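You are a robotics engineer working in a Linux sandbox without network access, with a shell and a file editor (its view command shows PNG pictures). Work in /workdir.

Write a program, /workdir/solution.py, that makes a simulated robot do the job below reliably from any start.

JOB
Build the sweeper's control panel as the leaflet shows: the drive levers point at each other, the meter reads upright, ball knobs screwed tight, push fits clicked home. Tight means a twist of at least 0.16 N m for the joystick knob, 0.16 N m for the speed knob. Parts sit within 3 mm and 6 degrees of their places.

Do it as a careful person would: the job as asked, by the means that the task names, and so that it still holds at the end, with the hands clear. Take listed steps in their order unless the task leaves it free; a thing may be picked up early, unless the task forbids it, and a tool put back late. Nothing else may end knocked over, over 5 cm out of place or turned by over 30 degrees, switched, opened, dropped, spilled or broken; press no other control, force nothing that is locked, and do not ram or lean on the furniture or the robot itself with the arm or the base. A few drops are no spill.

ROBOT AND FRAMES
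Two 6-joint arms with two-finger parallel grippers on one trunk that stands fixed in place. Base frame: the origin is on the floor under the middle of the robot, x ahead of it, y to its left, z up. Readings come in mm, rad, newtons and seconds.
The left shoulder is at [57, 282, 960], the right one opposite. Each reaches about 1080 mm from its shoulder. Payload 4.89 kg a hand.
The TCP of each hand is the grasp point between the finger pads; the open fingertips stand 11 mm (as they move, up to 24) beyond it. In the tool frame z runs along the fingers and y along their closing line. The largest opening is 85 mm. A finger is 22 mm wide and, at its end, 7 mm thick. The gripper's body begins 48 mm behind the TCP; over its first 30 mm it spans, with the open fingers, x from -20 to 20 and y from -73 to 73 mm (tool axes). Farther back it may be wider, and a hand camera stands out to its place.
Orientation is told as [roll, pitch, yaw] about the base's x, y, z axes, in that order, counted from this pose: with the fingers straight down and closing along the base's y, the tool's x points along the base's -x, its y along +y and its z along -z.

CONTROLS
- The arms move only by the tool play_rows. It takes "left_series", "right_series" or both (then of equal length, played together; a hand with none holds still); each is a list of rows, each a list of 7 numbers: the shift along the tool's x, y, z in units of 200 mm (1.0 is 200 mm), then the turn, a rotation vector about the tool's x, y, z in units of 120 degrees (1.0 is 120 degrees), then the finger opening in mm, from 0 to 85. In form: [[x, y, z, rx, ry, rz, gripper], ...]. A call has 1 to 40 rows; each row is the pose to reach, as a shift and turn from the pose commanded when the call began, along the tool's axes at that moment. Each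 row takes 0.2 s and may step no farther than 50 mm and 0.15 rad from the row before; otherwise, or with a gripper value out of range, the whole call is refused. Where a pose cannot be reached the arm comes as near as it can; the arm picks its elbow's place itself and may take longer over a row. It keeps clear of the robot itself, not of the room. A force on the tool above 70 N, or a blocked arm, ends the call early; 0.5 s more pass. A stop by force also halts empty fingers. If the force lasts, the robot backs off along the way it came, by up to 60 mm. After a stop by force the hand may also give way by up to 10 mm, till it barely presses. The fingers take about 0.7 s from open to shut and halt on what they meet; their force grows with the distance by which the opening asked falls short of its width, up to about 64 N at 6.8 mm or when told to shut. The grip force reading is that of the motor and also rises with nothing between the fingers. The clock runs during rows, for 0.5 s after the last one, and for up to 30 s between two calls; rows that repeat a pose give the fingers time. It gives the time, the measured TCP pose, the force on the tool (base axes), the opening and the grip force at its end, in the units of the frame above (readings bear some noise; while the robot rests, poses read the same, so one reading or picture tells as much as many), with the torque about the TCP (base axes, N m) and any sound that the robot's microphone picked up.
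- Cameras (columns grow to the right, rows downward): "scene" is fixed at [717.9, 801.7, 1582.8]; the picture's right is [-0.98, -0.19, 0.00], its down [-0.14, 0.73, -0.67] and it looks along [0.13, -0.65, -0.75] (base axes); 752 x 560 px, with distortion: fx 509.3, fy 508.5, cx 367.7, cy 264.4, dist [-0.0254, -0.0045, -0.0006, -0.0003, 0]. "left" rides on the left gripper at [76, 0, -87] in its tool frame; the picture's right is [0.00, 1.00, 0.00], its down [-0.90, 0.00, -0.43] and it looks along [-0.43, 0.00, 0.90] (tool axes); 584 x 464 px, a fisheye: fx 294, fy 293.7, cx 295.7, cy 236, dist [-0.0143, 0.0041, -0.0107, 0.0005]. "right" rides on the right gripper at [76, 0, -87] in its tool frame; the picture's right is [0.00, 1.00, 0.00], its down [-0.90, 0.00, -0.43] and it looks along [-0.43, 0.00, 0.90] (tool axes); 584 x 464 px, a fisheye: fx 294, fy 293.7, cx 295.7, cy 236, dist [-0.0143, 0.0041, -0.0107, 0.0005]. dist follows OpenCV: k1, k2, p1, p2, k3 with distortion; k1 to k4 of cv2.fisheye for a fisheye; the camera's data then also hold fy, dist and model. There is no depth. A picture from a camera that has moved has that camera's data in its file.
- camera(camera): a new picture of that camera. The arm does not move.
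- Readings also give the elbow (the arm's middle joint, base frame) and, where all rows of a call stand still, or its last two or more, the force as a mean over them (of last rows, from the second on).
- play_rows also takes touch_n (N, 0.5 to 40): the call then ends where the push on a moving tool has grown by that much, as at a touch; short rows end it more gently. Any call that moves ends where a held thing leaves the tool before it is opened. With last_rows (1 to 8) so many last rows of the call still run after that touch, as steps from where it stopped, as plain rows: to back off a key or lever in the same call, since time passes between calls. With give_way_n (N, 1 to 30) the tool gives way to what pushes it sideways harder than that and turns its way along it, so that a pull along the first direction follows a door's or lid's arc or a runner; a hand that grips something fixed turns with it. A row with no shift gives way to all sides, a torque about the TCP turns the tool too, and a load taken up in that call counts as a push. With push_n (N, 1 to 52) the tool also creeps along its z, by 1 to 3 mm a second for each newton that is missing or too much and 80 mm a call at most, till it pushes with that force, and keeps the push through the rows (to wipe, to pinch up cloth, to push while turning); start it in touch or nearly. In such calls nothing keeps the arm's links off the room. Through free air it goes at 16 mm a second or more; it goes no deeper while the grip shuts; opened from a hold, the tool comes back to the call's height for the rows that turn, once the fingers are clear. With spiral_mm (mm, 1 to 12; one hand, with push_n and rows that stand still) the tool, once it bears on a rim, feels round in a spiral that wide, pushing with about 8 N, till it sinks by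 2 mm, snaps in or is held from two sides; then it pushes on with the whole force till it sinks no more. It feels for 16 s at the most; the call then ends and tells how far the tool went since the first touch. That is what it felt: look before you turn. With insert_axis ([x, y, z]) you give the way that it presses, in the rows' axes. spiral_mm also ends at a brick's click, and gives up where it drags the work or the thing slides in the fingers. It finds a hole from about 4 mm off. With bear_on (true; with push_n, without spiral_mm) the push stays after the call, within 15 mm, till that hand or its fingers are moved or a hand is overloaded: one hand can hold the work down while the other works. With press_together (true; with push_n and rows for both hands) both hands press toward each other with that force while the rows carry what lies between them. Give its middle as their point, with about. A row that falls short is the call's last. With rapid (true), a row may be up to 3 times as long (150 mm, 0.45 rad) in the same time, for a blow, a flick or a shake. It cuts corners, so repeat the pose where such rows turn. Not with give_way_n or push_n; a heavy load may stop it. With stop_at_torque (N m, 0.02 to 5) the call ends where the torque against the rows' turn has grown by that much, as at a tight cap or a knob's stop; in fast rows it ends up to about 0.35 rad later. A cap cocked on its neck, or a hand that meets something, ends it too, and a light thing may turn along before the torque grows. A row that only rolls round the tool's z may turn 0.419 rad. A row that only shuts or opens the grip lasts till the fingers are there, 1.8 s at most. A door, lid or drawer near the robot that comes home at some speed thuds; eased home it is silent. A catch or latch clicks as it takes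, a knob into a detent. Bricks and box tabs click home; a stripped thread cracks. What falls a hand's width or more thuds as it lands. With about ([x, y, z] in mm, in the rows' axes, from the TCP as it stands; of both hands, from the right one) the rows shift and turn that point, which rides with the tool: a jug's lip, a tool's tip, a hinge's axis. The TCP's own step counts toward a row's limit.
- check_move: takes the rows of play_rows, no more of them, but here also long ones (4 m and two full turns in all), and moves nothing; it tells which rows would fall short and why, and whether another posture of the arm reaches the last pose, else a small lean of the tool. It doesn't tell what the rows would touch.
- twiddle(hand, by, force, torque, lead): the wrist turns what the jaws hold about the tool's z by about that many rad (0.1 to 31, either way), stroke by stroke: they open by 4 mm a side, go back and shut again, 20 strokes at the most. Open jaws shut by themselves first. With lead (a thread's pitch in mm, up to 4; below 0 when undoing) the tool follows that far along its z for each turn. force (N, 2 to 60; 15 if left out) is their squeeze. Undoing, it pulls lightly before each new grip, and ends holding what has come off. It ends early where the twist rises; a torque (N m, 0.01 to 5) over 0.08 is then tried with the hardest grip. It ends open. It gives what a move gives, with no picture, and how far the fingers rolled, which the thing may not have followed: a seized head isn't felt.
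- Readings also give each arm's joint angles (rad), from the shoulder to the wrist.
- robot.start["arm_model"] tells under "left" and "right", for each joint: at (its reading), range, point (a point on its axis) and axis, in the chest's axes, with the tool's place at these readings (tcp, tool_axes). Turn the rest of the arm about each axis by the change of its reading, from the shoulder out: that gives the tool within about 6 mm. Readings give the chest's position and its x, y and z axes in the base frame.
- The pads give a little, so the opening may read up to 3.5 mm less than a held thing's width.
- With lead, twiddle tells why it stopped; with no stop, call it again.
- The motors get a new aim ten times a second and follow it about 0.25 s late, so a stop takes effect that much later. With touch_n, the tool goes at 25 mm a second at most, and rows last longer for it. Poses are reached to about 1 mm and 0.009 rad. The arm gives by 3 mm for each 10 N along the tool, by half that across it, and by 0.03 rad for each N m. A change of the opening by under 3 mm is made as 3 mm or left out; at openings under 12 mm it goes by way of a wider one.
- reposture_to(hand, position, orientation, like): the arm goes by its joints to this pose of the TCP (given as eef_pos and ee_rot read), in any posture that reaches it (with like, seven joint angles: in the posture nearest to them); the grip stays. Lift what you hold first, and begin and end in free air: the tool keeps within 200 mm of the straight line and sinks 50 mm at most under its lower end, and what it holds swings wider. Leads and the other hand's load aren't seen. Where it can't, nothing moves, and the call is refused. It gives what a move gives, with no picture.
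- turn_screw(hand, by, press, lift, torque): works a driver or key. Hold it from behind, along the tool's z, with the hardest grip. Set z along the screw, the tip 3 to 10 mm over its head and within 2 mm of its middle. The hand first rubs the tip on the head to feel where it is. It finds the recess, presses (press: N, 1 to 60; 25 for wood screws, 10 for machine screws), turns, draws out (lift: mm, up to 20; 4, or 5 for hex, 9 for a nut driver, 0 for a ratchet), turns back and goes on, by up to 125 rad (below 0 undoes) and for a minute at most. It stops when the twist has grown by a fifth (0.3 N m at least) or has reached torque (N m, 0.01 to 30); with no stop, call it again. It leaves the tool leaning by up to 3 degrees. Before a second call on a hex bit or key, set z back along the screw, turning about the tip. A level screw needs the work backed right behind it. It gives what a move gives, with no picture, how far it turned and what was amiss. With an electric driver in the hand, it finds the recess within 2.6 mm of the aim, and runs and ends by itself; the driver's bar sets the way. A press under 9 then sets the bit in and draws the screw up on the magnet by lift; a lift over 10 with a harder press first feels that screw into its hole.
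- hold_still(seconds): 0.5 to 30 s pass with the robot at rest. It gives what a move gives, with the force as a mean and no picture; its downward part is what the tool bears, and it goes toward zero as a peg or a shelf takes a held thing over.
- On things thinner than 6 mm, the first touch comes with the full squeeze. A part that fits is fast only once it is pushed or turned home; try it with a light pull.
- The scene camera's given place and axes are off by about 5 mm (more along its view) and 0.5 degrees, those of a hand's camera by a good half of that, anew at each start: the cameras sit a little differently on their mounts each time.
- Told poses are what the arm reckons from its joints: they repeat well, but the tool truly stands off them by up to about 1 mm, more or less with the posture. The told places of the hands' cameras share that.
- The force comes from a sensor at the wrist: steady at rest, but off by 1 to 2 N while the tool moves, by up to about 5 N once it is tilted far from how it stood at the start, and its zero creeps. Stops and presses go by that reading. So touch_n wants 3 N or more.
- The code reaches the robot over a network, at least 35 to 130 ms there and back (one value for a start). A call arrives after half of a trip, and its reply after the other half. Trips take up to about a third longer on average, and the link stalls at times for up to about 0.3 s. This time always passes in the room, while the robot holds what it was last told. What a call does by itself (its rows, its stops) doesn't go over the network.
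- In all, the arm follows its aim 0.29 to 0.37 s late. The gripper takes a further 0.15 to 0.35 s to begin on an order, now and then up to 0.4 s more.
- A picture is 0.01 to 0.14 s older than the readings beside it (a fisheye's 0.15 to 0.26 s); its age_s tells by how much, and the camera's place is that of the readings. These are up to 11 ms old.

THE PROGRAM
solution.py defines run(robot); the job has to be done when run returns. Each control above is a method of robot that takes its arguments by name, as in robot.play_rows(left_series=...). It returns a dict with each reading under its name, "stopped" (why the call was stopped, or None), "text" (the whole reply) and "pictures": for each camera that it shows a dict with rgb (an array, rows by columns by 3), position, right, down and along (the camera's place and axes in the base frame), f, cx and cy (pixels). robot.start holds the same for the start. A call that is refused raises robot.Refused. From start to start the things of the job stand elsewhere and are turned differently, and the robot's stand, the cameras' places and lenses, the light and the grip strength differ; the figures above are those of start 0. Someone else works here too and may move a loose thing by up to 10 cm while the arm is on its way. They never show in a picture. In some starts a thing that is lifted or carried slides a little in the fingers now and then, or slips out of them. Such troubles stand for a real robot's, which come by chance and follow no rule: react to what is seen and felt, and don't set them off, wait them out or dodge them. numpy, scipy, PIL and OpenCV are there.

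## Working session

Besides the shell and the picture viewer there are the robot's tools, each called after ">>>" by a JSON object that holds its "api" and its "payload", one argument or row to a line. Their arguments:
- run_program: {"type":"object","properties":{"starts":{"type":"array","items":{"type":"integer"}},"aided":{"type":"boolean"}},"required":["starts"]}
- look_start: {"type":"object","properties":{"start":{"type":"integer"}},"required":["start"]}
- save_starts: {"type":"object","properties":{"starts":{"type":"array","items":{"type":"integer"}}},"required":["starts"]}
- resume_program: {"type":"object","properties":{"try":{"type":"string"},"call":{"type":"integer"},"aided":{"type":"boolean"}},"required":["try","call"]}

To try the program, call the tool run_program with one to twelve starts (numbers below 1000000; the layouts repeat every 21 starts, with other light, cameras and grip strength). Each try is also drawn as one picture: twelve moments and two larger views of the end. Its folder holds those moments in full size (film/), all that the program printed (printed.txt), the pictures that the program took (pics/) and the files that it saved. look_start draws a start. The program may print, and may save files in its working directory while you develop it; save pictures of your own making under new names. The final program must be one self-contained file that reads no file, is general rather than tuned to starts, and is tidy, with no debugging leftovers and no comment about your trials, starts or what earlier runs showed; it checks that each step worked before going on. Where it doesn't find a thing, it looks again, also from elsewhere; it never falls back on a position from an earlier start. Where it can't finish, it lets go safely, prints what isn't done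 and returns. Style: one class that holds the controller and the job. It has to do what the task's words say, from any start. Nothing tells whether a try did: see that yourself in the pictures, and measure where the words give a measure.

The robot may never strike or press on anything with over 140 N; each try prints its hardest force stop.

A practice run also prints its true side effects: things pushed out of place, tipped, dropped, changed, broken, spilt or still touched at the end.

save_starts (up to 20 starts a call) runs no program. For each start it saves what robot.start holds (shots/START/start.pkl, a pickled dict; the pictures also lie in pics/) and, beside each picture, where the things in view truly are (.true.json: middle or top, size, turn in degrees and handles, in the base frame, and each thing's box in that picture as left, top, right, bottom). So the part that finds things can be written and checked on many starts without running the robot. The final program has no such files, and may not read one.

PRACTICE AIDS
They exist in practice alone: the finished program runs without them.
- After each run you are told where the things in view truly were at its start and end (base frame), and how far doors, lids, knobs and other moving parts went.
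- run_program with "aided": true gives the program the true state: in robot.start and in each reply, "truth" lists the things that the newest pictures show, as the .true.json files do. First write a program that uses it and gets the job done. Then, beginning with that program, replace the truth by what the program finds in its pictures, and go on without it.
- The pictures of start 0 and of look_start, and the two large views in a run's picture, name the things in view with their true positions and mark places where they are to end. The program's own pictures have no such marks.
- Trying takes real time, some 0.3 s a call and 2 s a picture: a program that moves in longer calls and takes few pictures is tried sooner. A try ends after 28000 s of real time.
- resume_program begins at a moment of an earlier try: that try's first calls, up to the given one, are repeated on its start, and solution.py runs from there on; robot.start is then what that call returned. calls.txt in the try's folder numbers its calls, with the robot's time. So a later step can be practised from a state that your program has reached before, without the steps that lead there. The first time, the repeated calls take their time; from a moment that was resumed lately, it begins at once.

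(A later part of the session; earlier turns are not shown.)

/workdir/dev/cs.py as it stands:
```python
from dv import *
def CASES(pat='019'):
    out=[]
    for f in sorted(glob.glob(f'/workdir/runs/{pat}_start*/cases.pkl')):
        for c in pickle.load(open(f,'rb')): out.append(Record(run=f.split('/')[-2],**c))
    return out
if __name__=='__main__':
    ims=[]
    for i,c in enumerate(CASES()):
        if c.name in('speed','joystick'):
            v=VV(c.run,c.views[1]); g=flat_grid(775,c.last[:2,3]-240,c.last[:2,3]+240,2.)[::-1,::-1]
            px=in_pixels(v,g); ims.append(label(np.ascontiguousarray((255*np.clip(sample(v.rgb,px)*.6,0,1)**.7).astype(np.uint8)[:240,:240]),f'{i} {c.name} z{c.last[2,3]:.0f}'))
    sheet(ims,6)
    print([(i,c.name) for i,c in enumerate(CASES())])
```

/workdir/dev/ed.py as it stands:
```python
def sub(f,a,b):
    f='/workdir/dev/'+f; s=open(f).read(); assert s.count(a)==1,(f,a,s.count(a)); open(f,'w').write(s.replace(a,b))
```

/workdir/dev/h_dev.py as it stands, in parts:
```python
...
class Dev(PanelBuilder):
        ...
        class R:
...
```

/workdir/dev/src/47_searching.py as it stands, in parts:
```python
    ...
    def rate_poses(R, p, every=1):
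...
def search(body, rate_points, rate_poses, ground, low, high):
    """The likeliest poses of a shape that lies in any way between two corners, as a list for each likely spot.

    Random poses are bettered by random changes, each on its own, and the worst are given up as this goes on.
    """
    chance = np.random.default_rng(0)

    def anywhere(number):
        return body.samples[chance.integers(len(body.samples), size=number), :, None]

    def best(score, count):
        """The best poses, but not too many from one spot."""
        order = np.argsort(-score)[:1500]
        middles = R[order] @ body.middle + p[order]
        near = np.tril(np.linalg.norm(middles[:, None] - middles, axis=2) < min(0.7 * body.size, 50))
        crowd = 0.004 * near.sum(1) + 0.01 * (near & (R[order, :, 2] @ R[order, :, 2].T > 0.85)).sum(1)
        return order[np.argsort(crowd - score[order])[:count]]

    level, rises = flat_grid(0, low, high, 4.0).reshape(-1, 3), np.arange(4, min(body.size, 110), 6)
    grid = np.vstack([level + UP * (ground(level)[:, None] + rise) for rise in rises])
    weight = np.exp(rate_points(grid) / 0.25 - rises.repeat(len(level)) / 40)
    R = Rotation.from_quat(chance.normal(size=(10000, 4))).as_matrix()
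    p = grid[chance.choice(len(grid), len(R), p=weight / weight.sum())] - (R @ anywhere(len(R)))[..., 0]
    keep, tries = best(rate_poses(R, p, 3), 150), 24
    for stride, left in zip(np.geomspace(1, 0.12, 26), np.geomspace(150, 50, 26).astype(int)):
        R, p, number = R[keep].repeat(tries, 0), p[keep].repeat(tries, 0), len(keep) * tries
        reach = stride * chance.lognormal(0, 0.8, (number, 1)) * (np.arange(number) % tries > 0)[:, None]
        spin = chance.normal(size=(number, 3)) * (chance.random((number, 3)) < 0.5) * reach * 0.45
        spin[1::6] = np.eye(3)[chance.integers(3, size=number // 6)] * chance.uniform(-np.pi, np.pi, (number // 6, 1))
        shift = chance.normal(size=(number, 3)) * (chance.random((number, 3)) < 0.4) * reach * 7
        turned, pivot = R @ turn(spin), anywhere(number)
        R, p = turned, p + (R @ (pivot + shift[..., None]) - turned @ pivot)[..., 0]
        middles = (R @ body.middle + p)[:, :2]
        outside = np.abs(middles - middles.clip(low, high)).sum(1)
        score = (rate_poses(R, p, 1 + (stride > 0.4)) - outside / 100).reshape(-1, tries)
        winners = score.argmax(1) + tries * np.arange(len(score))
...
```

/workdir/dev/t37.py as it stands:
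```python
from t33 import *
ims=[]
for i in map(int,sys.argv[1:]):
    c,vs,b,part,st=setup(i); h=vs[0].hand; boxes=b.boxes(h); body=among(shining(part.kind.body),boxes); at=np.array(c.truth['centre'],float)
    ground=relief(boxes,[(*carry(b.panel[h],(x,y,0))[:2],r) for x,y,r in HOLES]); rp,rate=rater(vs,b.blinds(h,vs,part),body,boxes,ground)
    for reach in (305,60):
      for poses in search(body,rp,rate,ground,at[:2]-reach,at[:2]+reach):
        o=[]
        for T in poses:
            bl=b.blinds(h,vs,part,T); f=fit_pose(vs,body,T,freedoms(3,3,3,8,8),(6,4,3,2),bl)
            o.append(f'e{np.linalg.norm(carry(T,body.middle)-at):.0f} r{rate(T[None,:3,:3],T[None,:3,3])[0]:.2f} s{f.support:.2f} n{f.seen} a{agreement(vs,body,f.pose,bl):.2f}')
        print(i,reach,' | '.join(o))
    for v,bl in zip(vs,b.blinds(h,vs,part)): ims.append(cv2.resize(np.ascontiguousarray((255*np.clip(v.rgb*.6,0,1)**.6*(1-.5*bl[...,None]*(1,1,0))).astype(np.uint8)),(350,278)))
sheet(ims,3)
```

```bash
cd /workdir/dev; python - <<'E'
from ed import sub
sub('src/47_searching.py','''    keep, tries = best(rate_poses(R, p, 3), 150), 24
    for stride, left in zip(np.geomspace(1, 0.12, 26), np.geomspace(150, 50, 26).astype(int)):
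''','''    keep = best(rate_poses(R, p, 3), 200)
    for stride, left in zip(np.geomspace(1, 0.15, 36), np.geomspace(200, 14, 36).astype(int)):
        tries = 6 * (600 // len(keep))
''')
sub('src/47_searching.py','crowd = 0.004 * near.sum(1) + 0.01 * (near & (R[order, :, 2] @ R[order, :, 2].T > 0.85)).sum(1)','crowd = (0.5 * near.sum(1) + (near & (R[order, :, 2] @ R[order, :, 2].T > 0.85)).sum(1)) * 0.4 / count')
sub('src/47_searching.py','spin = chance.normal(size=(number, 3)) * (chance.random((number, 3)) < 0.5) * reach * 0.45','spin = chance.normal(size=(number, 3)) * (chance.random((number, 3)) < 0.5) * reach * leeway')
sub('src/47_searching.py','''    chance = np.random.default_rng(0)

    def anywhere''','''    chance, extent = np.random.default_rng(0), body.high - body.low
    leeway = np.minimum(30 / np.sqrt(extent @ extent - extent ** 2), 0.45)

    def anywhere''')
E
export OMP_NUM_THREADS=1 OPENBLAS_NUM_THREADS=1; python t33.py | sed 's/ [0-9]*s |/ |/g'
```

```text
0 horn e3 z803 t79 m0.59 | 1 lock e2 z799 t48 m0.51 | 2 seal e2 z755 t0 m1.03 | 3 speed e-1 z809 t0 m0.28 h0.01 | 4 lever e4 z803 t92 m0.77 | 5 lever e3 z813 t43 m0.56 | 6 bar e97 z825 t135 m0.55 | 7 horn e1 z790 t0 m0.54 | 8 lock e1 z766 t180 m0.56 | 9 outlet e1 z766 t82 m0.70 | 10 speed e-1 z764 t0 m0.91 h0.10 | 11 joystick e1 z767 t150 m0.75 h0.97 | 12 lever e3 z783 t89 m0.71 | 13 horn e2 z763 t79 m0.70 | 14 lock e1 z766 t0 m0.55 | 15 seal e1 z755 t0 m0.95 | 16 seal e2 z796 t180 m1.05 | 17 speed e-1 z762 t0 m0.77 h0.00 | 18 brake e-1 z799 t89 m0.89 | 19 bar e2 z787 t90 m0.79 | 20 horn e2 z806 t0 m0.68 | 21 lock e3 z765 t153 m0.28 | 22 outlet e1 z798 t40 m0.68 | 23 seal e1 z756 t0 m0.98 | 24 speed e-1 z764 t0 m0.89 h0.09 | 25 joystick e-1 z768 t150 m0.77 h0.94 | 26 broom e-1 z764 t68 m0.89 | 27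 lever e3 z781 t89 m0.72 | 28 bar e3 z785 t116 m0.74 | 29 light e2 z768 t1 m0.65 | 30 lock e1 z800 t53 m0.51 | 31 cover e3 z803 t59 m0.56 | 32 seal e2 z755 t180 m0.97 | 33 speed e-1 z803 t0 m0.69 h0.10 | 34 joystick e-1 z766 t150 m0.91 h0.75 | 35 brake e-1 z808 t66 m0.74 | 36 bar e2 z778 t79 m0.76 | 37 bar e3 z775 t103 m0.78 | 38 horn e1 z766 t0 m0.46 | 39 lock e7 z770 t112 m0.28 | 40 seal e1 z796 t0 m0.99 | 41 speed e-1 z762 t0 m0.86 h0.00 | 42 joystick e-1 z766 t156 m1.08 h0.22 | 43 bar e2 z786 t91 m0.71 | 44 light e2 z763 t90 m0.50 | 45 lock e1 z799 t46 m0.56 | 46 seal e-1 z755 t180 m0.90 | 47 speed e-1 z803 t0 m0.69 h0.02 | 48 joystick e-1 z766 t0 m0.81 h0.14 | 49 lever e2 z792 t69 m0.69 10s
```

```bash
cd /workdir/dev; sed -i 's/for reach in (305,60)/for reach in (305,)/; s/(6,4,3,2),bl)/(16,12,8,6,4,3,2),bl,spacing=6)/; s/ s{f.support:.2f}/>e{np.linalg.norm(carry(f.pose,body.middle)-at):.0f} r{rate(f.pose[None,:3,:3],f.pose[None,:3,3])[0]:.2f} s{f.support:.2f}/' t37.py; python t37.py 6 21 39
```

```text
6 305 e11 r0.27>e3 r0.24 s0.74 n328 a0.93 | e22 r0.25>e13 r0.23 s0.46 n407 a0.80 | e9 r0.24>e3 r0.22 s0.73 n330 a0.92 | e50 r0.20>e54 r0.19 s0.30 n434 a0.74
6 305 e68 r0.18>e62 r0.16 s0.49 n333 a0.65
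6 305 e104 r0.12>e100 r0.11 s0.27 n357 a0.70
21 305 e5 r0.35>e3 r0.33 s0.34 n81 a0.82 | e6 r0.34>e5 r0.33 s0.36 n76 a0.60 | e3 r0.33>e2 r0.32 s0.29 n85 a0.43
21 305 e210 r0.33>e210 r0.33 s0.12 n50 a0.76 | e206 r0.33>e204 r0.33 s0.09 n52 a0.76 | e202 r0.31>e201 r0.31 s0.10 n41 a1.00 | e204 r0.30>e203 r0.30 s0.16 n40 a1.00
21 305 e138 r0.28>e138 r0.27 s0.23 n70 a0.67 | e139 r0.28>e134 r0.23 s0.10 n85 a0.80
39 305 e190 r0.29>e190 r0.29 s0.08 n35 a0.98 | e187 r0.29>e187 r0.29 s0.08 n33 a0.99
39 305 e8 r0.28>e8 r0.26 s0.31 n61 a0.70 | e9 r0.28>e7 r0.25 s0.20 n61 a0.97 | e10 r0.27>e8 r0.25 s0.27 n65 a0.84 | e15 r0.27>e14 r0.20 s0.28 n57 a0.98
39 305 e119 r0.23>e119 r0.23 s0.04 n51 a0.95 | e119 r0.22>e118 r0.22 s0.03 n48 a0.96
```

```bash
cd /workdir; ls dev dev/src; wc -l dev/src/*; cat dev/build.py
```

```text
dev:
ba.py
balls.pkl
base0.py
build.py
cal008.pkl
cs.py
done.pkl
dv.py
ed.py
geo0.py
h_dev.py
h_exp1.py
h_exp2.py
h_exp3.py
h_exp4.py
h_exp5.py
h_exp6.py
h_exp7.py
h_res.py
h_state.py
h_survey.py
kin0.py
lg.sh
mkstate.py
mock.py
mont.py
pp.sh
src
src_ctx6a
sum1.py
sv.py
t1.py
t10.py
t11.py
t12.py
t13.py
t14.py
t15.py
t16.py
t17.py
t18.py
t19.py
t2.py
t20.py
t21.py
t22.py
t23.py
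t24.py
t25.py
t26.py
t27.py
t28.py
t29.py
t3.py
t30.py
t31.py
t32.py
t33.py
t34.py
t35.py
t36.py
t37.py
t38.py
t4.py
t5.py
t6.py
t7.py
t8.py
t9.py
truth21.pkl

dev/src:
10_head.py
20_shapes.py
30_models.py
40_pictures.py
45_finding.py
47_searching.py
50_motion.py
55_planning.py
60_seeing.py
70_job.py
   104 dev/src/10_head.py
   224 dev/src/20_shapes.py
   212 dev/src/30_models.py
   245 dev/src/40_pictures.py
    83 dev/src/45_finding.py
   143 dev/src/47_searching.py
   182 dev/src/50_motion.py
   234 dev/src/55_planning.py
   262 dev/src/60_seeing.py
   283 dev/src/70_job.py
  1972 total
import sys,glob
src=''.join(open(f).read() for f in sorted(glob.glob('/workdir/dev/src/*.py')))
for a in sys.argv[1:]: src+='\n\n'+open('/workdir/dev/'+a).read()
open('/workdir/solution.py','w').write(src)
compile(src,'solution.py','exec')
```

```bash
cd /workdir/dev/src; cat 10_head* 20_shapes* 30_models*
```

```text
"""Builds the sweeper's control panel in the order of the leaflet.

Lengths are in mm, poses are 4 x 4 matrices. A part's own frame has its origin under its foot, z up and
x along the panel's length once it is fitted. The panel's frame lies in the middle of its top, x to the
robot's right and y away from it.
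"""
from functools import lru_cache, partial
from itertools import product
from types import SimpleNamespace as Record

import cv2
import numpy as np
from scipy.ndimage import gaussian_filter1d
from scipy.optimize import least_squares
from scipy.spatial import ConvexHull
from scipy.spatial.transform import Rotation

HANDS = ("left", "right")
SIDE = dict(left=1, right=-1)
OTHER = dict(left="right", right="left")
UP = np.array([0.0, 0.0, 1.0])
FINGERS_DOWN = np.diag([-1.0, 1.0, -1.0])
CAMERA = np.array([76.0, 0.0, -87.0])
BENCH_Z = 750.0
BENCH_CORNERS = (600.0, -700.0), (1380.0, 700.0)
PANEL_Z = 790.0
WALL_Y = -772.0
PICK_SLACK = 16.0
DROP_SLACK = 9.0
KNOB_TWIST = 0.26
TRIES = 10


# ---------------------------------------------------------------- geometry

def unit(v):
    v = np.asarray(v, float)
    return v / np.maximum(np.linalg.norm(v, axis=-1, keepdims=True), 1e-12)


def turn(rotvec):
    return Rotation.from_rotvec(rotvec).as_matrix()


def rotvec_of(R):
    return Rotation.from_matrix(R[:3, :3]).as_rotvec()


def frame(p=(0, 0, 0), R=np.eye(3)):
    T = np.eye(4)
    T[:3, :3], T[:3, 3] = R, p
    return T


def upright(x, y, z, yaw=0.0):
    return frame((x, y, z), turn(UP * yaw))


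def inverse(T):
    return frame(-T[:3, :3].T @ T[:3, 3], T[:3, :3].T)


def carry(T, points):
    return np.asarray(points, float) @ T[:3, :3].T + T[:3, 3]


def shifted(T, shift):
    return frame(T[:3, 3] + shift, T[:3, :3])


def spun(T, count):
    """A pose turned about its z to this many even steps."""
    return [T @ upright(0, 0, 0, 2 * np.pi * i / count) for i in range(count)]


def yaw_of(T):
    return np.arctan2(T[1, 0], T[0, 0])


def tilt_of(T):
    return np.degrees(np.arccos(np.clip(T[2, 2], -1, 1)))


def gap(A, B):
    """Distance (mm) and angle (degrees) between two poses."""
    return np.linalg.norm(A[:3, 3] - B[:3, 3]), np.degrees(np.linalg.norm(rotvec_of(inverse(A) @ B)))


def tool_at(p, yaw=0.0, pitch=0.0, roll=0.0):
    """A tool pose; the angles (degrees) are counted from fingers down, pitch leaning them away from the camera."""
    return frame(p, Rotation.from_euler("yxz", [-pitch, roll, yaw], degrees=True).as_matrix() @ FINGERS_DOWN)


def gazing(point, heading, lean, distance):
    """A tool pose whose camera sees a point beside the fingers, looking at this lean (degrees) from straight down."""
    R = tool_at(point, heading, lean - 10)[:3, :3]
    return frame(point - distance * tool_at(point, heading, lean)[:3, 2] - R @ CAMERA, R)


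def backed(T, distance):
    """A tool pose drawn back along its fingers."""
    return shifted(T, -distance * T[:3, 2])


# ---------------------------------------------------------------- shapes, as lists of convex solids

def solid(points, colour):
    hull = ConvexHull(points)
    _, first, face = np.unique(np.round(hull.equations, 3) + 0.0, axis=0, return_index=True, return_inverse=True)
    face = face.ravel()
    edges = [(np.delete(hull.simplices[i], k), (face[i], face[j]))
             for i, row in enumerate(hull.neighbors) for k, j in enumerate(row) if i < j and face[i] != face[j]]
    points = np.asarray(points, float)
    return Record(points=points[hull.vertices], planes=hull.equations[first], colour=colour,
                  ends=points[np.array([e[0] for e in edges])], sides=np.array([e[1] for e in edges]))


def ring(radius, centre, axis=UP, sides=24):
    first = unit(np.cross([0.0, 1.0, 0.0], axis))
    angle = np.arange(sides)[:, None] * 2 * np.pi / sides
    radius = radius / (1 - (np.pi / sides) ** 2 / 3)
    return centre + radius * (np.cos(angle) * first + np.sin(angle) * np.cross(axis, first))


def lathe(colour, *profile, at=(0, 0)):
    """A convex body of revolution from pairs of height and radius."""
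    return solid(np.vstack([ring(r, np.array([*at, z], float)) for z, r in profile]), colour)


def drum(colour, radius, low, high, at=(0, 0)):
    return lathe(colour, (low, radius), (high, radius), at=at)


def block(colour, length, width, low, high, at=(0, 0)):
    return solid([[at[0] + a * length / 2, at[1] + b * width / 2, z]
                  for a in (-1, 1) for b in (-1, 1) for z in (low, high)], colour)


def cushion(colour, length, width, low, high, rim):
    """A block whose edges are taken off by rim."""
    return solid(np.vstack([block(colour, length - 2 * a, width - 2 * b, low + c, high - c).points
                            for a, b, c in rim * (1 - np.eye(3))]), colour)


def ball(colour, radius, middle):
    heights = middle - radius * np.cos(np.linspace(np.arccos(middle / radius), np.pi - 0.1, 13))
    return lathe(colour, *[(z, 1.004 * np.sqrt(radius ** 2 - (z - middle) ** 2)) for z in heights])


def tube(stations):
    """A black tube in the x-z plane through stations of x, z, heading (degrees from upright) and radius."""
    rings = [ring(r, np.array([x, 0.0, z]), np.array([np.sin(np.radians(a)), 0.0, np.cos(np.radians(a))]), 12)
             for x, z, a, r in stations]
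    return [solid(np.vstack(pair), "black") for pair in zip(rings, rings[1:])]


def bend(x, z, size, radius, first):
    return [(x - size * np.cos(np.radians(a)), z + size * np.sin(np.radians(a)), a, radius)
            for a in first + np.array([0, 30, 60, 90])]


def hoop(span, height, size, radius):
    """A black handle on two bare pegs."""
    half, peg = span / 2, 29
    return tube([(-half, peg, 0, radius), *bend(size - half, height - size, size, radius, 0),
                 *bend(half - size, height - size, size, radius, 90), (half, peg, 180, radius)]) + [
        drum("mirror", radius - 0.3, 0, peg, (x, 0)) for x in (-half, half)]


def square_ring(colour, length, width, wall_x, wall_y, low, high, at=(0, 0)):
    return [piece for s in (-1, 1) for piece in (
        block(colour, wall_x, width, low, high, (at[0] + s * (length - wall_x) / 2, at[1])),
        block(colour, length, wall_y, low, high, (at[0], at[1] + s * (width - wall_y) / 2)))]


def shape(*solids):
    starts = np.cumsum([0] + [len(s.planes) for s in solids])
    points, ends = np.vstack([s.points for s in solids]), np.vstack([s.ends for s in solids])
    middle = (points.min(0) + points.max(0)) / 2
    chance = np.random.default_rng(0)
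    inside = [chance.dirichlet(np.full(len(s.points), 2 / len(s.points)), 400 // len(solids)) @ s.points for s in solids]
    skin = np.vstack([np.linspace(a, b, int(np.linalg.norm(b - a) / 8) + 2) for a, b in ends])
    return Record(solids=solids, points=points, ends=ends, samples=np.vstack(inside), floor=-np.inf, boxes=(),
                  skin=skin[np.unique(np.round(skin / 7), axis=0, return_index=True)[1]],
                  planes=np.vstack([s.planes for s in solids]), starts=starts[:-1],
                  sides=np.vstack([s.sides + start for s, start in zip(solids, starts)]),
                  owner=np.concatenate([np.full(len(s.ends), i) for i, s in enumerate(solids)]),
                  colours=np.array([s.colour for s in solids] + [""]),
                  middle=middle, low=points.min(0), high=points.max(0), size=np.ptp(points, axis=0).max())


def sunk(body, depth):
    """A shape whose lower end is hidden."""
    return Record(**{**vars(body), "floor": depth})


def among(body, boxes):
    """A shape that these (shape, pose) pairs may hide."""
    return Record(**{**vars(body), "boxes": boxes})


def shining(body):
    """A shape whose mirroring faces count as seen."""
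    return Record(**{**vars(body), "colours": np.where(body.colours == "mirror", "shiny", body.colours)})


def patches(body, count=180):
    """Points spread evenly over a shape's surface, with their normals and colours."""
    hulls = [ConvexHull(piece.points) for piece in body.solids]
    corners = np.vstack([hull.points[hull.simplices] for hull in hulls])
    normals = np.vstack([hull.equations[:, :3] for hull in hulls])
    colours = np.repeat(body.colours[:-1], [len(hull.simplices) for hull in hulls])
    area = np.linalg.norm(np.cross(corners[:, 1] - corners[:, 0], corners[:, 2] - corners[:, 0]), axis=1)
    chance = np.random.default_rng(0)
    face = chance.choice(len(area), 30 * count, p=area / area.sum())
    points = np.einsum("nk,nki->ni", chance.dirichlet(np.ones(3), len(face)), corners[face])
    away, chosen = np.where(distance_to(body, points + 0.03 * normals[face]) > 0, np.inf, 0), []
    while len(chosen) < count:
        chosen.append(away.argmax())
        away = np.minimum(away, np.linalg.norm(points - points[chosen[-1]], axis=1))
    return Record(points=points[chosen], normals=normals[face[chosen]], colours=colours[face[chosen]])


def lying(down, middle, height=0.0):
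    """The pose that turns a direction of a shape downward, with its middle at this height over the origin."""
    R = Rotation.align_vectors([-UP], [down])[0].as_matrix()
    return frame(height * UP - R @ middle, R)


def lies(body):
    """The different ways in which a shape rests on level ground, the lowest first."""
    faces, centre, found = ConvexHull(body.points).equations, body.samples.mean(0), {}
    for *down, offset in sorted(faces, key=lambda face: -face @ (*centre, 1)):
        down = np.array(down)
        if (faces[:, :3] @ (centre - (down @ centre + offset + 0.4) * down) + faces[:, 3]).max() < 0:
            height = -(down @ body.middle + offset)
            key = round(height / 4), round(3 * down[2]), round(down[1] * body.middle[0] / 60)
            found.setdefault(key, lying(down, body.middle, height))
    return list(found.values())


def group(members):
    """One shape made of several (shape, pose) pairs."""
    return shape(*[solid(carry(T, piece.points), piece.colour) for body, T in members for piece in body.solids])


def first_hit(body, eye, rays):
    """For each ray the solid that it meets first (-1 for none), and how far away."""
    slope = (rays @ body.planes[:, :3].T).astype(np.float32)
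    slope[np.abs(slope) < 1e-9] = 1e-9
    where = -(body.planes[:, :3] @ eye + body.planes[:, 3]).astype(np.float32) / slope
    enter = np.maximum.reduceat(np.where(slope < 0, where, -np.inf), body.starts, axis=1)
    leave = np.minimum.reduceat(np.where(slope > 0, where, np.inf), body.starts, axis=1)
    enter[(enter > leave) | (enter < 0)] = np.inf
    nearest = enter.min(1)
    return np.where(np.isfinite(nearest), enter.argmin(1), -1), nearest


def distance_to(body, points):
    """How far the points are from a shape, at the least; below zero inside it."""
    heights = points @ body.planes[:, :3].T + body.planes[:, 3]
    return np.maximum.reduceat(heights, body.starts, axis=1).min(1)


def fingertip(opening):
    """How far the fingertips stand beyond the TCP."""
    return np.sqrt(57.1 ** 2 - (opening / 2 - 4.9) ** 2) - 32.3


def gripper_hulls(opening):
    """Point sets in the tool's frame whose hulls cover the gripper as its camera sees it."""
    tip, half = fingertip(opening), opening / 2

    def slab(x, low, high, z, side):
        return [[a * x, side * y, z] for a in (-1, 1) for y in (low, high)]

    hulls = [np.array(slab(16, -30, 30, -48, 1) + slab(38, -30, 30, -84, 1))]
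    for s in (-1, 1):
        hulls.append(np.array(slab(11, half, half + 7.5, tip, s) + slab(11, half, half + 15, tip - 38, s)))
        hulls.append(np.array(slab(14, half + 3, half + 33, tip - 38, s) + slab(20, half + 1, half + 33, tip - 52, s)
                              + slab(20, 8 + half / 4, 68, tip - 78, s)))
    return hulls


def chain(start, end, radius, last_radius=None):
    """Spheres (x, y, z, radius) along a line."""
    count = int(np.linalg.norm(np.subtract(end, start)) / (1.2 * radius)) + 2
    return np.linspace([*start, radius], [*end, last_radius or radius], count)


@lru_cache
def gripper_spheres(opening):
    """Spheres in the tool's frame that fill the gripper and its camera; the finger pads come second."""
    tip, half, swing = fingertip(opening), opening / 2, 0.8 * (1 - opening / 85)
    joint = 30.6 + 31.7 * np.cos(swing - 0.12), -83 + 31.7 * np.sin(swing - 0.12)
    body = [chain((0, 0, -88), (0, 0, -200), 39), chain((80, -12, -102), (80, 12, -102), 30),
            chain((45, 0, -115), (55, 0, -115), 22), chain((-38, -10, -102), (-38, 10, -102), 22)]
    pads = []
    for s in (-1, 1):
        pads += [chain((x, s * (half + 3.7), tip - 6), (x, s * (half + 6), tip - 33), 3.7, 6) for x in (-7.3, 0, 7.3)]
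        for x in (-6, 6):
            corners = [(x, s * (half + 10), tip - 32), (x, s * (half + 25), tip - 51), (x, s * joint[0], joint[1]),
                       (x, s * 30, -83)]
            body += [chain(a, b, 8) for a, b in zip(corners, corners[1:])]
            body.append(chain((2 * x, s * (half + 8), tip - 45), (2 * x, s * 13, -77), 7))
    return np.vstack(body), np.vstack(pads)


def clearance(spheres, things):
    """The least room between spheres and (shape, pose) pairs, the bench or the wall, counted up to 30 mm."""
    least = min(30.0, (spheres[:, 1:3] - spheres[:, 3:] - (WALL_Y, BENCH_Z)).min())
    for body, T in things:
        local = (spheres[:, :3] - T[:3, 3]) @ T[:3, :3]
        outside = np.maximum(body.low - local, local - body.high).clip(0)
        bound = np.linalg.norm(outside, axis=1) - spheres[:, 3]
        near = bound < max(least, 0)
        if near.any():
            least = min(least, np.maximum(distance_to(body, local[near]) - spheres[near, 3],
                                          np.where(outside[near].any(1), bound[near], -np.inf)).min())
    return least


def as_spheres(points, radius=0.0):
    return np.column_stack([points, np.full(len(points), radius)])


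def placed(T, spheres):
    return np.column_stack([carry(T, spheres[:, :3]), spheres[:, 3]])
# ---------------------------------------------------------------- the things of the job

# For each colour the least and the most of its tints, and their slack.
COLOURS = {name: np.array(bounds, np.float32) for name, bounds in dict(
    black=((-4, -0.025, -0.025), (-1.05, 0.025, 0.025), (0.3, 0.04, 0.04)),
    bore=((-4, -0.03, -0.03), (-2.3, 0.03, 0.03), (0.3, 0.05, 0.05)),
    hole=((-4, -0.02, -0.02), (-0.7, 0.04, 0.04), (0.3, 0.05, 0.05)),
    slot=((-4, -0.02, -0.02), (-0.7, 0.04, 0.04), (0.3, 0.05, 0.05)),
    grey=((-0.3, -0.01, -0.01), (0.3, 0.01, 0.01), (0.4, 0.025, 0.025)),
    label=((0.3, -0.01, -0.01), (0.9, 0.01, 0.01), (0.15, 0.03, 0.03)),
    steel=((-0.8, -0.01, -0.01), (-0.25, 0.015, 0.02), (0.2, 0.03, 0.03)),
    metal=((-0.8, -0.015, -0.015), (0.9, 0.015, 0.02), (0.3, 0.025, 0.025)),
    slate=((-0.75, -0.025, -0.035), (-0.2, 0, -0.008), (0.25, 0.02, 0.02)),
    shade=((-1.6, -0.025, -0.035), (-0.2, 0.02, 0.02), (0.25, 0.02, 0.02)),
    shiny=((-1.0, -0.015, -0.015), (1.0, 0.07, 0.08), (0.3, 0.025, 0.025)),
    white=((-0.1, -0.012, -0.012), (0.8, 0.015, 0.015), (0.3, 0.025, 0.025)),
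    display=((0.1, -0.05, -0.01), (1.0, 0, 0.03), (0.3, 0.03, 0.03)),
    green=((-1.5, -0.6, 0.02), (0.6, -0.1, 0.4), (0.4, 0.04, 0.06)),
    blue=((-1.5, -0.25, -0.5), (0.4, 0, -0.09), (0.4, 0.06, 0.04)),
    red=((-1.8, 0.22, -0.08), (0.3, 0.8, 0.04), (0.4, 0.06, 0.04)),
    orange=((-1.4, 0.18, 0.09), (0.4, 0.45, 0.26), (0.4, 0.05, 0.03)),
    yellow=((-1.2, 0, 0.19), (0.6, 0.13, 0.55), (0.4, 0.05, 0.05)),
    brass=((-0.9, 0.025, 0.08), (-0.25, 0.06, 0.19), (0.4, 0.025, 0.03)),
    wood=((-0.9, 0.045, 0.045), (0.4, 0.11, 0.13), (0.4, 0.025, 0.025))).items()}
UNSEEN = ("mirror",)
FAINT = ("shiny", "metal", "white", "slate", "shade", "display", "brass")

SHAPES = dict(
    light=shape(block("black", 22, 38, 0, 22), block("black", 26.2, 44, 22, 31.2), block("green", 18.8, 34.4, 31.2, 35.3)),
    meter=shape(drum("black", 25.8, 0, 24), drum("black", 29.1, 24, 33.2), block("display", 38.6, 22.2, 33.2, 33.5),
                block("red", 8, 4, 33.2, 33.4, (0, 22))),
    horn=shape(drum("black", 10.7, 0, 18), drum("mirror", 14, 18, 27), drum("blue", 10.4, 27, 31.2)),
    lock=shape(drum("mirror", 11.8, 0, 22), drum("mirror", 15.5, 22, 30.8), drum("metal", 15.5, 30.8, 31),
               block("slot", 7.6, 2.6, 31, 31.1)),
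    outlet=shape(drum("black", 13.8, 0, 8), drum("mirror", 13.9, 8, 22), drum("black", 17.2, 22, 30),
                 drum("bore", 10.6, 30, 30.1)),
    key=shape(block("brass", 7.2, 2, 0, 15.5), cushion("orange", 23.7, 7.6, 15.5, 41.5, 1.8)),
    cover=shape(drum("shade", 9.5, 0, 9), drum("slate", 15, 9, 19)),
    boot=shape(lathe("black", (0, 26.9), (7.2, 26.9), (11, 19)), lathe("black", (11, 19), (16.3, 22.8), (20, 14.5)),
               lathe("black", (20, 14.5), (24.8, 17.8), (29.5, 11)), lathe("black", (29.5, 11), (37.6, 8.6))),
    seal=shape(*square_ring("black", 41.8, 57.6, 7.3, 9.3, 0, 10.5)),
    speed=shape(ball("white", 14.7, 12.5)),
    joystick=shape(ball("black", 16.8, 15.2)),
    brake=shape(block("red", 25, 16, 0, 20), cushion("red", 45, 16.5, 20, 34.2, 2.5)),
    broom=shape(drum("yellow", 10, 0, 14), drum("yellow", 15.7, 14, 23.5)),
    lever=shape(block("mirror", 16, 16, 0, 39.5),
                *tube([(0, 39.5, 0, 10.3), *bend(32.4, 89.8, 32.4, 10.3, 0), (130, 122.2, 90, 10.3)]),
                lathe("black", (134, 7.4), (143, 13.2), (150.5, 14.9), (158.5, 13.2), (166.4, 7.4), at=(115, 0))),
    rest=shape(*hoop(104, 99.7, 31.2, 9.4)),
    bar=shape(*hoop(270, 118.7, 30.8, 10.3)))

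HOLES = [(-240, 75, 26.4), (-170, 85, 11.3), (100, 85, 11.3), (-170, -85, 11.3), (100, -85, 11.3), (148, -85, 10),
         (252, -85, 10), (-105, -42, 14.4), (-35, -42, 12.4), (35, -42, 11.4)]
PANEL_TOP = shape(block("grey", 570, 240, -40, 0), block("label", 160, 40, 0, 0.05, (-35, 45)),
                  block("hole", 23.4, 39, 0, 0.05, (-245, -5)), *[drum("hole", r, 0, 0.05, (x, y)) for x, y, r in HOLES])
PANEL_BOX = shape(PANEL_TOP.solids[0])
PANEL_STEMS = shape(*[block("steel", 26, 38.5, 0, 5, (x, 0)) for x in (-170, 100)],
                    lathe("steel", (0, 13), (3, 13), (8, 6), at=(200, -10)), drum("steel", 5, 8, 84, (200, -10)),
                    drum("steel", 4, 84, 98, (200, -10)), drum("steel", 3.8, 0, 38, (165, 85)),
                    drum("steel", 3, 38, 52, (165, 85)), drum("steel", 3.2, 0, 30, (240, 85)),
                    block("steel", 14, 3.5, 0, 44, (-245, -90)))


def holds(point, widths, depth, floor=-np.inf, pitches=(0, 4, 8, 12, 16, 20), rolls=(0,), cost=0.0):
    """Ways to grip a part at a point, as tool poses in its frame.

    widths tells the part's width for each yaw of the tool. The fingertips go up to depth beyond the point, but
    not below the floor.
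    """
    found = []
    for (yaw, width), pitch, roll in product(widths.items(), {*pitches, *(-p for p in pitches)}, rolls):
        lean = np.radians(pitch)
        beyond = min(depth, (point[2] - floor - 11 * abs(np.sin(lean))) / np.cos(lean))
        if beyond > 1.5:
            found.append(Record(pose=backed(tool_at(point, yaw, pitch, roll), fingertip(width) - beyond), width=width,
                                point=point,
                                cost=cost + abs(pitch) * (1 if pitch > 0 else 1.3) + abs(roll) / 3))
    return found


def all_round(width):
    return dict.fromkeys(range(0, 360, 15), width)


def across(width, yaw=0):
    return {yaw: width, yaw + 180: width}


def thumbs(point, openings):
    """Ways to press on a part with the fingertips; openings tells their opening for each yaw of the tool."""
    return [Record(pose=backed(tool_at(point, yaw, pitch), fingertip(opening)), width=opening, cost=abs(pitch))
            for (yaw, opening), pitch in product(openings.items(), (0, 4, -4, 8, -8, 12, -12, 18, -18, 25, -25))]


def flats(z, length, width):
    """Where a block can be pinched, as point, width, and a direction along (True) or across which the fingers close."""
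    return [((0, 0, z), length, (1, 0, 0), True), ((0, 0, z), width, (0, 1, 0), True)]


def rounds(*levels):
    """The same for pairs of height and diameter of a round part."""
    return [((0, 0, z), width, (0, 0, 1), False) for z, width in levels]


PINCHES = dict(
    light=flats(26.6, 26.2, 44) + flats(11, 22, 38), meter=rounds((28.6, 58), (12, 51.6)),
    horn=rounds((22.5, 28), (9, 21.4)), lock=rounds((26.5, 31), (11, 23.6)), outlet=rounds((26, 34), (11, 27.6)),
    key=flats(31, 23.7, 7.6), cover=rounds((14, 30), (4.5, 19)), boot=rounds((4, 54), (16, 45), (25, 35)),
    seal=flats(5, 41.8, 57.6), speed=[((0, 0, 12.5), 29, (0, 0, 0), False)],
    joystick=[((0, 0, 15.2), 34, (0, 0, 0), False)], brake=flats(27, 45, 16) + flats(10, 25, 16),
    broom=rounds((19, 31), (7, 20)),
    lever=rounds((84, 20), (68, 20)) + [((x, 0, 122.2), 20, (1, 0, 0), False) for x in (45, 65)],
    rest=[((0, 0, 99.7), 18, (1, 0, 0), False)] + [((x, 0, 58), 18, (0, 0, 1), False) for x in (-52, 52)],
    bar=[((x, 0, 118.7), 20, (1, 0, 0), False) for x in (0, -30, 30, -60, 60)]
    + [((x, 0, z), 20, (0, 0, 1), False) for x in (-135, 135) for z in (70, 42)])


def kind(name, level, grips, presses=(), fold=0, foot=0.0, hidden=0.0, soft=False):
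    """A kind of part.

    level is the height of its outline as seen from above, fold in how many ways it fits (0 for any), foot how
    high over the bench it is supplied, and hidden how much of it is then out of sight.
    """
    return Record(name=name, body=SHAPES[name], level=level, holds=grips, pinches=PINCHES[name], presses=presses,
                  fold=fold, foot=foot, hidden=hidden, soft=soft, large=name in ("lever", "rest", "bar"),
                  ball=name in ("speed", "joystick"))


STEEP = (0, 5, 10, 15, 20, 25, 30, 35, 40, 45)
KINDS = {k.name: k for k in [
    kind("light", 33, holds((0, 0, 30), across(26, 90), 9, 23.3) + holds((0, 0, 30), across(44), 9, 23.3, cost=3),
         thumbs((0, 0, 35.3), across(0, 90) | across(0)), 2),
    kind("meter", 33, holds((0, 0, 32), all_round(58), 10, 25.5), thumbs((0, 0, 33.2), all_round(40)), 1),
    kind("horn", 31, holds((0, 0, 26), all_round(28), 9, 19.3), thumbs((0, 0, 31.2), all_round(0))),
    kind("lock", 31, holds((0, 0, 30), all_round(31), 9, 23.5), thumbs((0, 0, 31), all_round(12)), 2),
    kind("outlet", 28, holds((0, 0, 29), all_round(34), 9, 23.5), thumbs((0, 0, 30), all_round(20))),
    kind("key", 32, holds((0, 0, 31), across(7.6), 12, 18, STEEP), thumbs((0, 0, 41.5), across(0, 90)), 2, 4, 15),
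    kind("cover", 17, holds((0, 0, 18), all_round(30), 9, 10.3), thumbs((0, 0, 19), all_round(12))),
    kind("boot", 10, holds((0, 0, 4.5), all_round(54), 6, 1.5, (0, 4)), soft=True),
    kind("seal", 8, [hold for x in (-17.2, 17.2) for hold in holds((x, 0, 9), across(7.3, 90), 9, 3, (0, 4, 8))], fold=2),
    kind("speed", 12.5, holds((0, 0, 12.5), all_round(29), 8, 1.5, (0, 2, 4, 6, 8, 12))),
    kind("joystick", 15, holds((0, 0, 15), all_round(34), 9, 1.5, (0, 2, 4, 6, 8, 12))),
    kind("brake", 30, holds((0, 0, 27), across(16), 12, 5, STEEP) + holds((0, 0, 27), across(45, 90), 9, 5, STEEP, cost=12),
         thumbs((0, 0, 34.2), across(14, 90)), 2),
    kind("broom", 21, holds((0, 0, 19), all_round(31), 10, 3, STEEP[:6]), thumbs((0, 0, 23.5), all_round(12))),
    kind("lever", 120, holds((0, 0, 84), all_round(20), 14, 40, STEEP + (55, 65))
         + holds((1, 0, 98), across(20), 16, 40, STEEP, (-10, 0, 10), 4)
         + holds((6, 0, 109), across(20), 16, 40, STEEP, (-20, -10, 0, 10, 20), 10), (), 1, 2.3, 38),
    kind("rest", 97, holds((0, 0, 99.7), across(18), 16, pitches=(0, 10, 20), rolls=range(-70, 71, 5)),
         thumbs((0, 0, 109), across(14, 90)), 2, 6, 35),
    kind("bar", 118, [hold for x in (0, -25, 25, -50, 50, -75, 75) for depth in (16, 10) for hold in
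                      holds((x, 0, 118.7), across(20), depth, pitches=(0, 10, 20), rolls=range(-70, 71, 5),
                            cost=abs(x) / 5 + 16 - depth)], thumbs((0, 0, 129), across(14, 90)), 2, 6, 28)]}

# What stands in each rack, and the rack itself.
SAGGED = frame(R=turn([0, np.radians(2), 0]))
RACKS = dict(
    left=Record(members=[("lever", upright(0, 0, 2.3) @ SAGGED), ("lever", upright(0, 60, 2.3) @ SAGGED),
                    ("rest", upright(70.5, 120, 6))], body=shape(block("wood", 200, 174, 0, 40, (70, 60))), level=122),
    right=Record(members=[("bar", upright(0, 0, 6)), ("bar", upright(0, 70, 6))],
           body=shape(block("wood", 320, 130, 0, 32, (0, 35))), level=124))
KEY_BLOCK = shape(block("wood", 50, 50, 0, 18))


def place(pose, depth=0.0, free=0.0, rest=0.0, final=False, cost=0.0):
    """Where a part is to be put, for good or for the time being; see step."""
    return Record(pose=pose, depth=depth, free=free, rest=rest, final=final, cost=cost)


def new_part(kind_of, pose):
    """A part as it is supplied. Its state is ready, held, fitted or lost; shunned lists tool poses that failed on it."""
    return Record(kind=kind_of, pose=pose, slot=pose, state="ready", shunned=[], setbacks=0)


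def step(name, kind_name, fastening, x, y, z, depth, yaw=0.0, free=0.0):
    """A part's place on the panel; depth is the way from its first touch to its seat.

    free is the end of that way, which it slides by itself, and rest how far short of its seat the hand leaves
    off lowering it.
    """
    return Record(name=name, kind=KINDS[kind_name], fastening=fastening, place=upright(x, y, z, np.radians(yaw)),
                  depth=depth, free=free, rest=free + dict(click=1.4, screw=6.5, plain=0.0)[fastening])


LEAFLET = [
    step("light switch", "light", "click", -245, -5, -22, 22),
    step("meter", "meter", "click", -240, 75, -24, 24),
    step("horn button", "horn", "click", 35, -42, -18, 18),
    step("key switch", "lock", "click", -35, -42, -22, 22),
    step("power outlet", "outlet", "click", -105, -42, -22, 22),
    step("ignition key", "key", "click", -35, -42, -6, 15),
    step("outlet cover", "cover", "click", -105, -42, 0, 9),
    step("joystick boot", "boot", "plain", 200, -10, 0, 98, free=42),
    step("left seal", "seal", "plain", -170, 0, 0, 7, free=3.5),
    step("right seal", "seal", "plain", 100, 0, 0, 7, free=3.5),
    step("speed knob", "speed", "screw", 165, 85, 40, 12),
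    step("joystick knob", "joystick", "screw", 200, -10, 86, 12),
    step("brake handle", "brake", "click", -245, -90, 26, 18),
    step("broom knob", "broom", "click", 240, 85, 18, 12),
    step("right drive lever", "lever", "plain", 100, 0, -31, 38, 180),
    step("left drive lever", "lever", "plain", -170, 0, -31, 38),
    step("hand rest", "rest", "click", 200, -85, -28, 28),
    step("back grab bar", "bar", "click", -35, 85, -27, 27),
    step("front grab bar", "bar", "click", -35, -85, -27, 27)]

# Viewpoints, as x, y toward the hand's side, z, yaw and pitch.
RACK_LOOKS = dict(left=[[(980, 440, 1020, 0, 20), (850, 430, 990)], [(900, 300, 1050, 20, 25), (880, 580, 1050, -15, 25)]],
                  right=[[(980, 230, 1000, 0, 30), (940, 430, 960, 0, 10)], [(900, 100, 1030, 0, 35), (900, 350, 1050, 0, 30)]])
SEARCH_SPOTS = [(x, y, 775) for x in (710, 940) for y in (-520, -260, 0, 260, 520)] + [(1130, -420, 775), (1050, 620, 775)]
FREE_SPOTS = [(x, y, BENCH_Z) for x in (680, 740, 800, 860) for y in range(-520, 521, 40)]
CLOSE_LOOKS = dict(count=4, leans=(35, 45, 55, 25), distances=(170, 210, 260, 320))
BENCH_LOOKS = dict(left=[(740, 400, 920)], right=[(820, 500, 920), (740, 380, 920)])
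```

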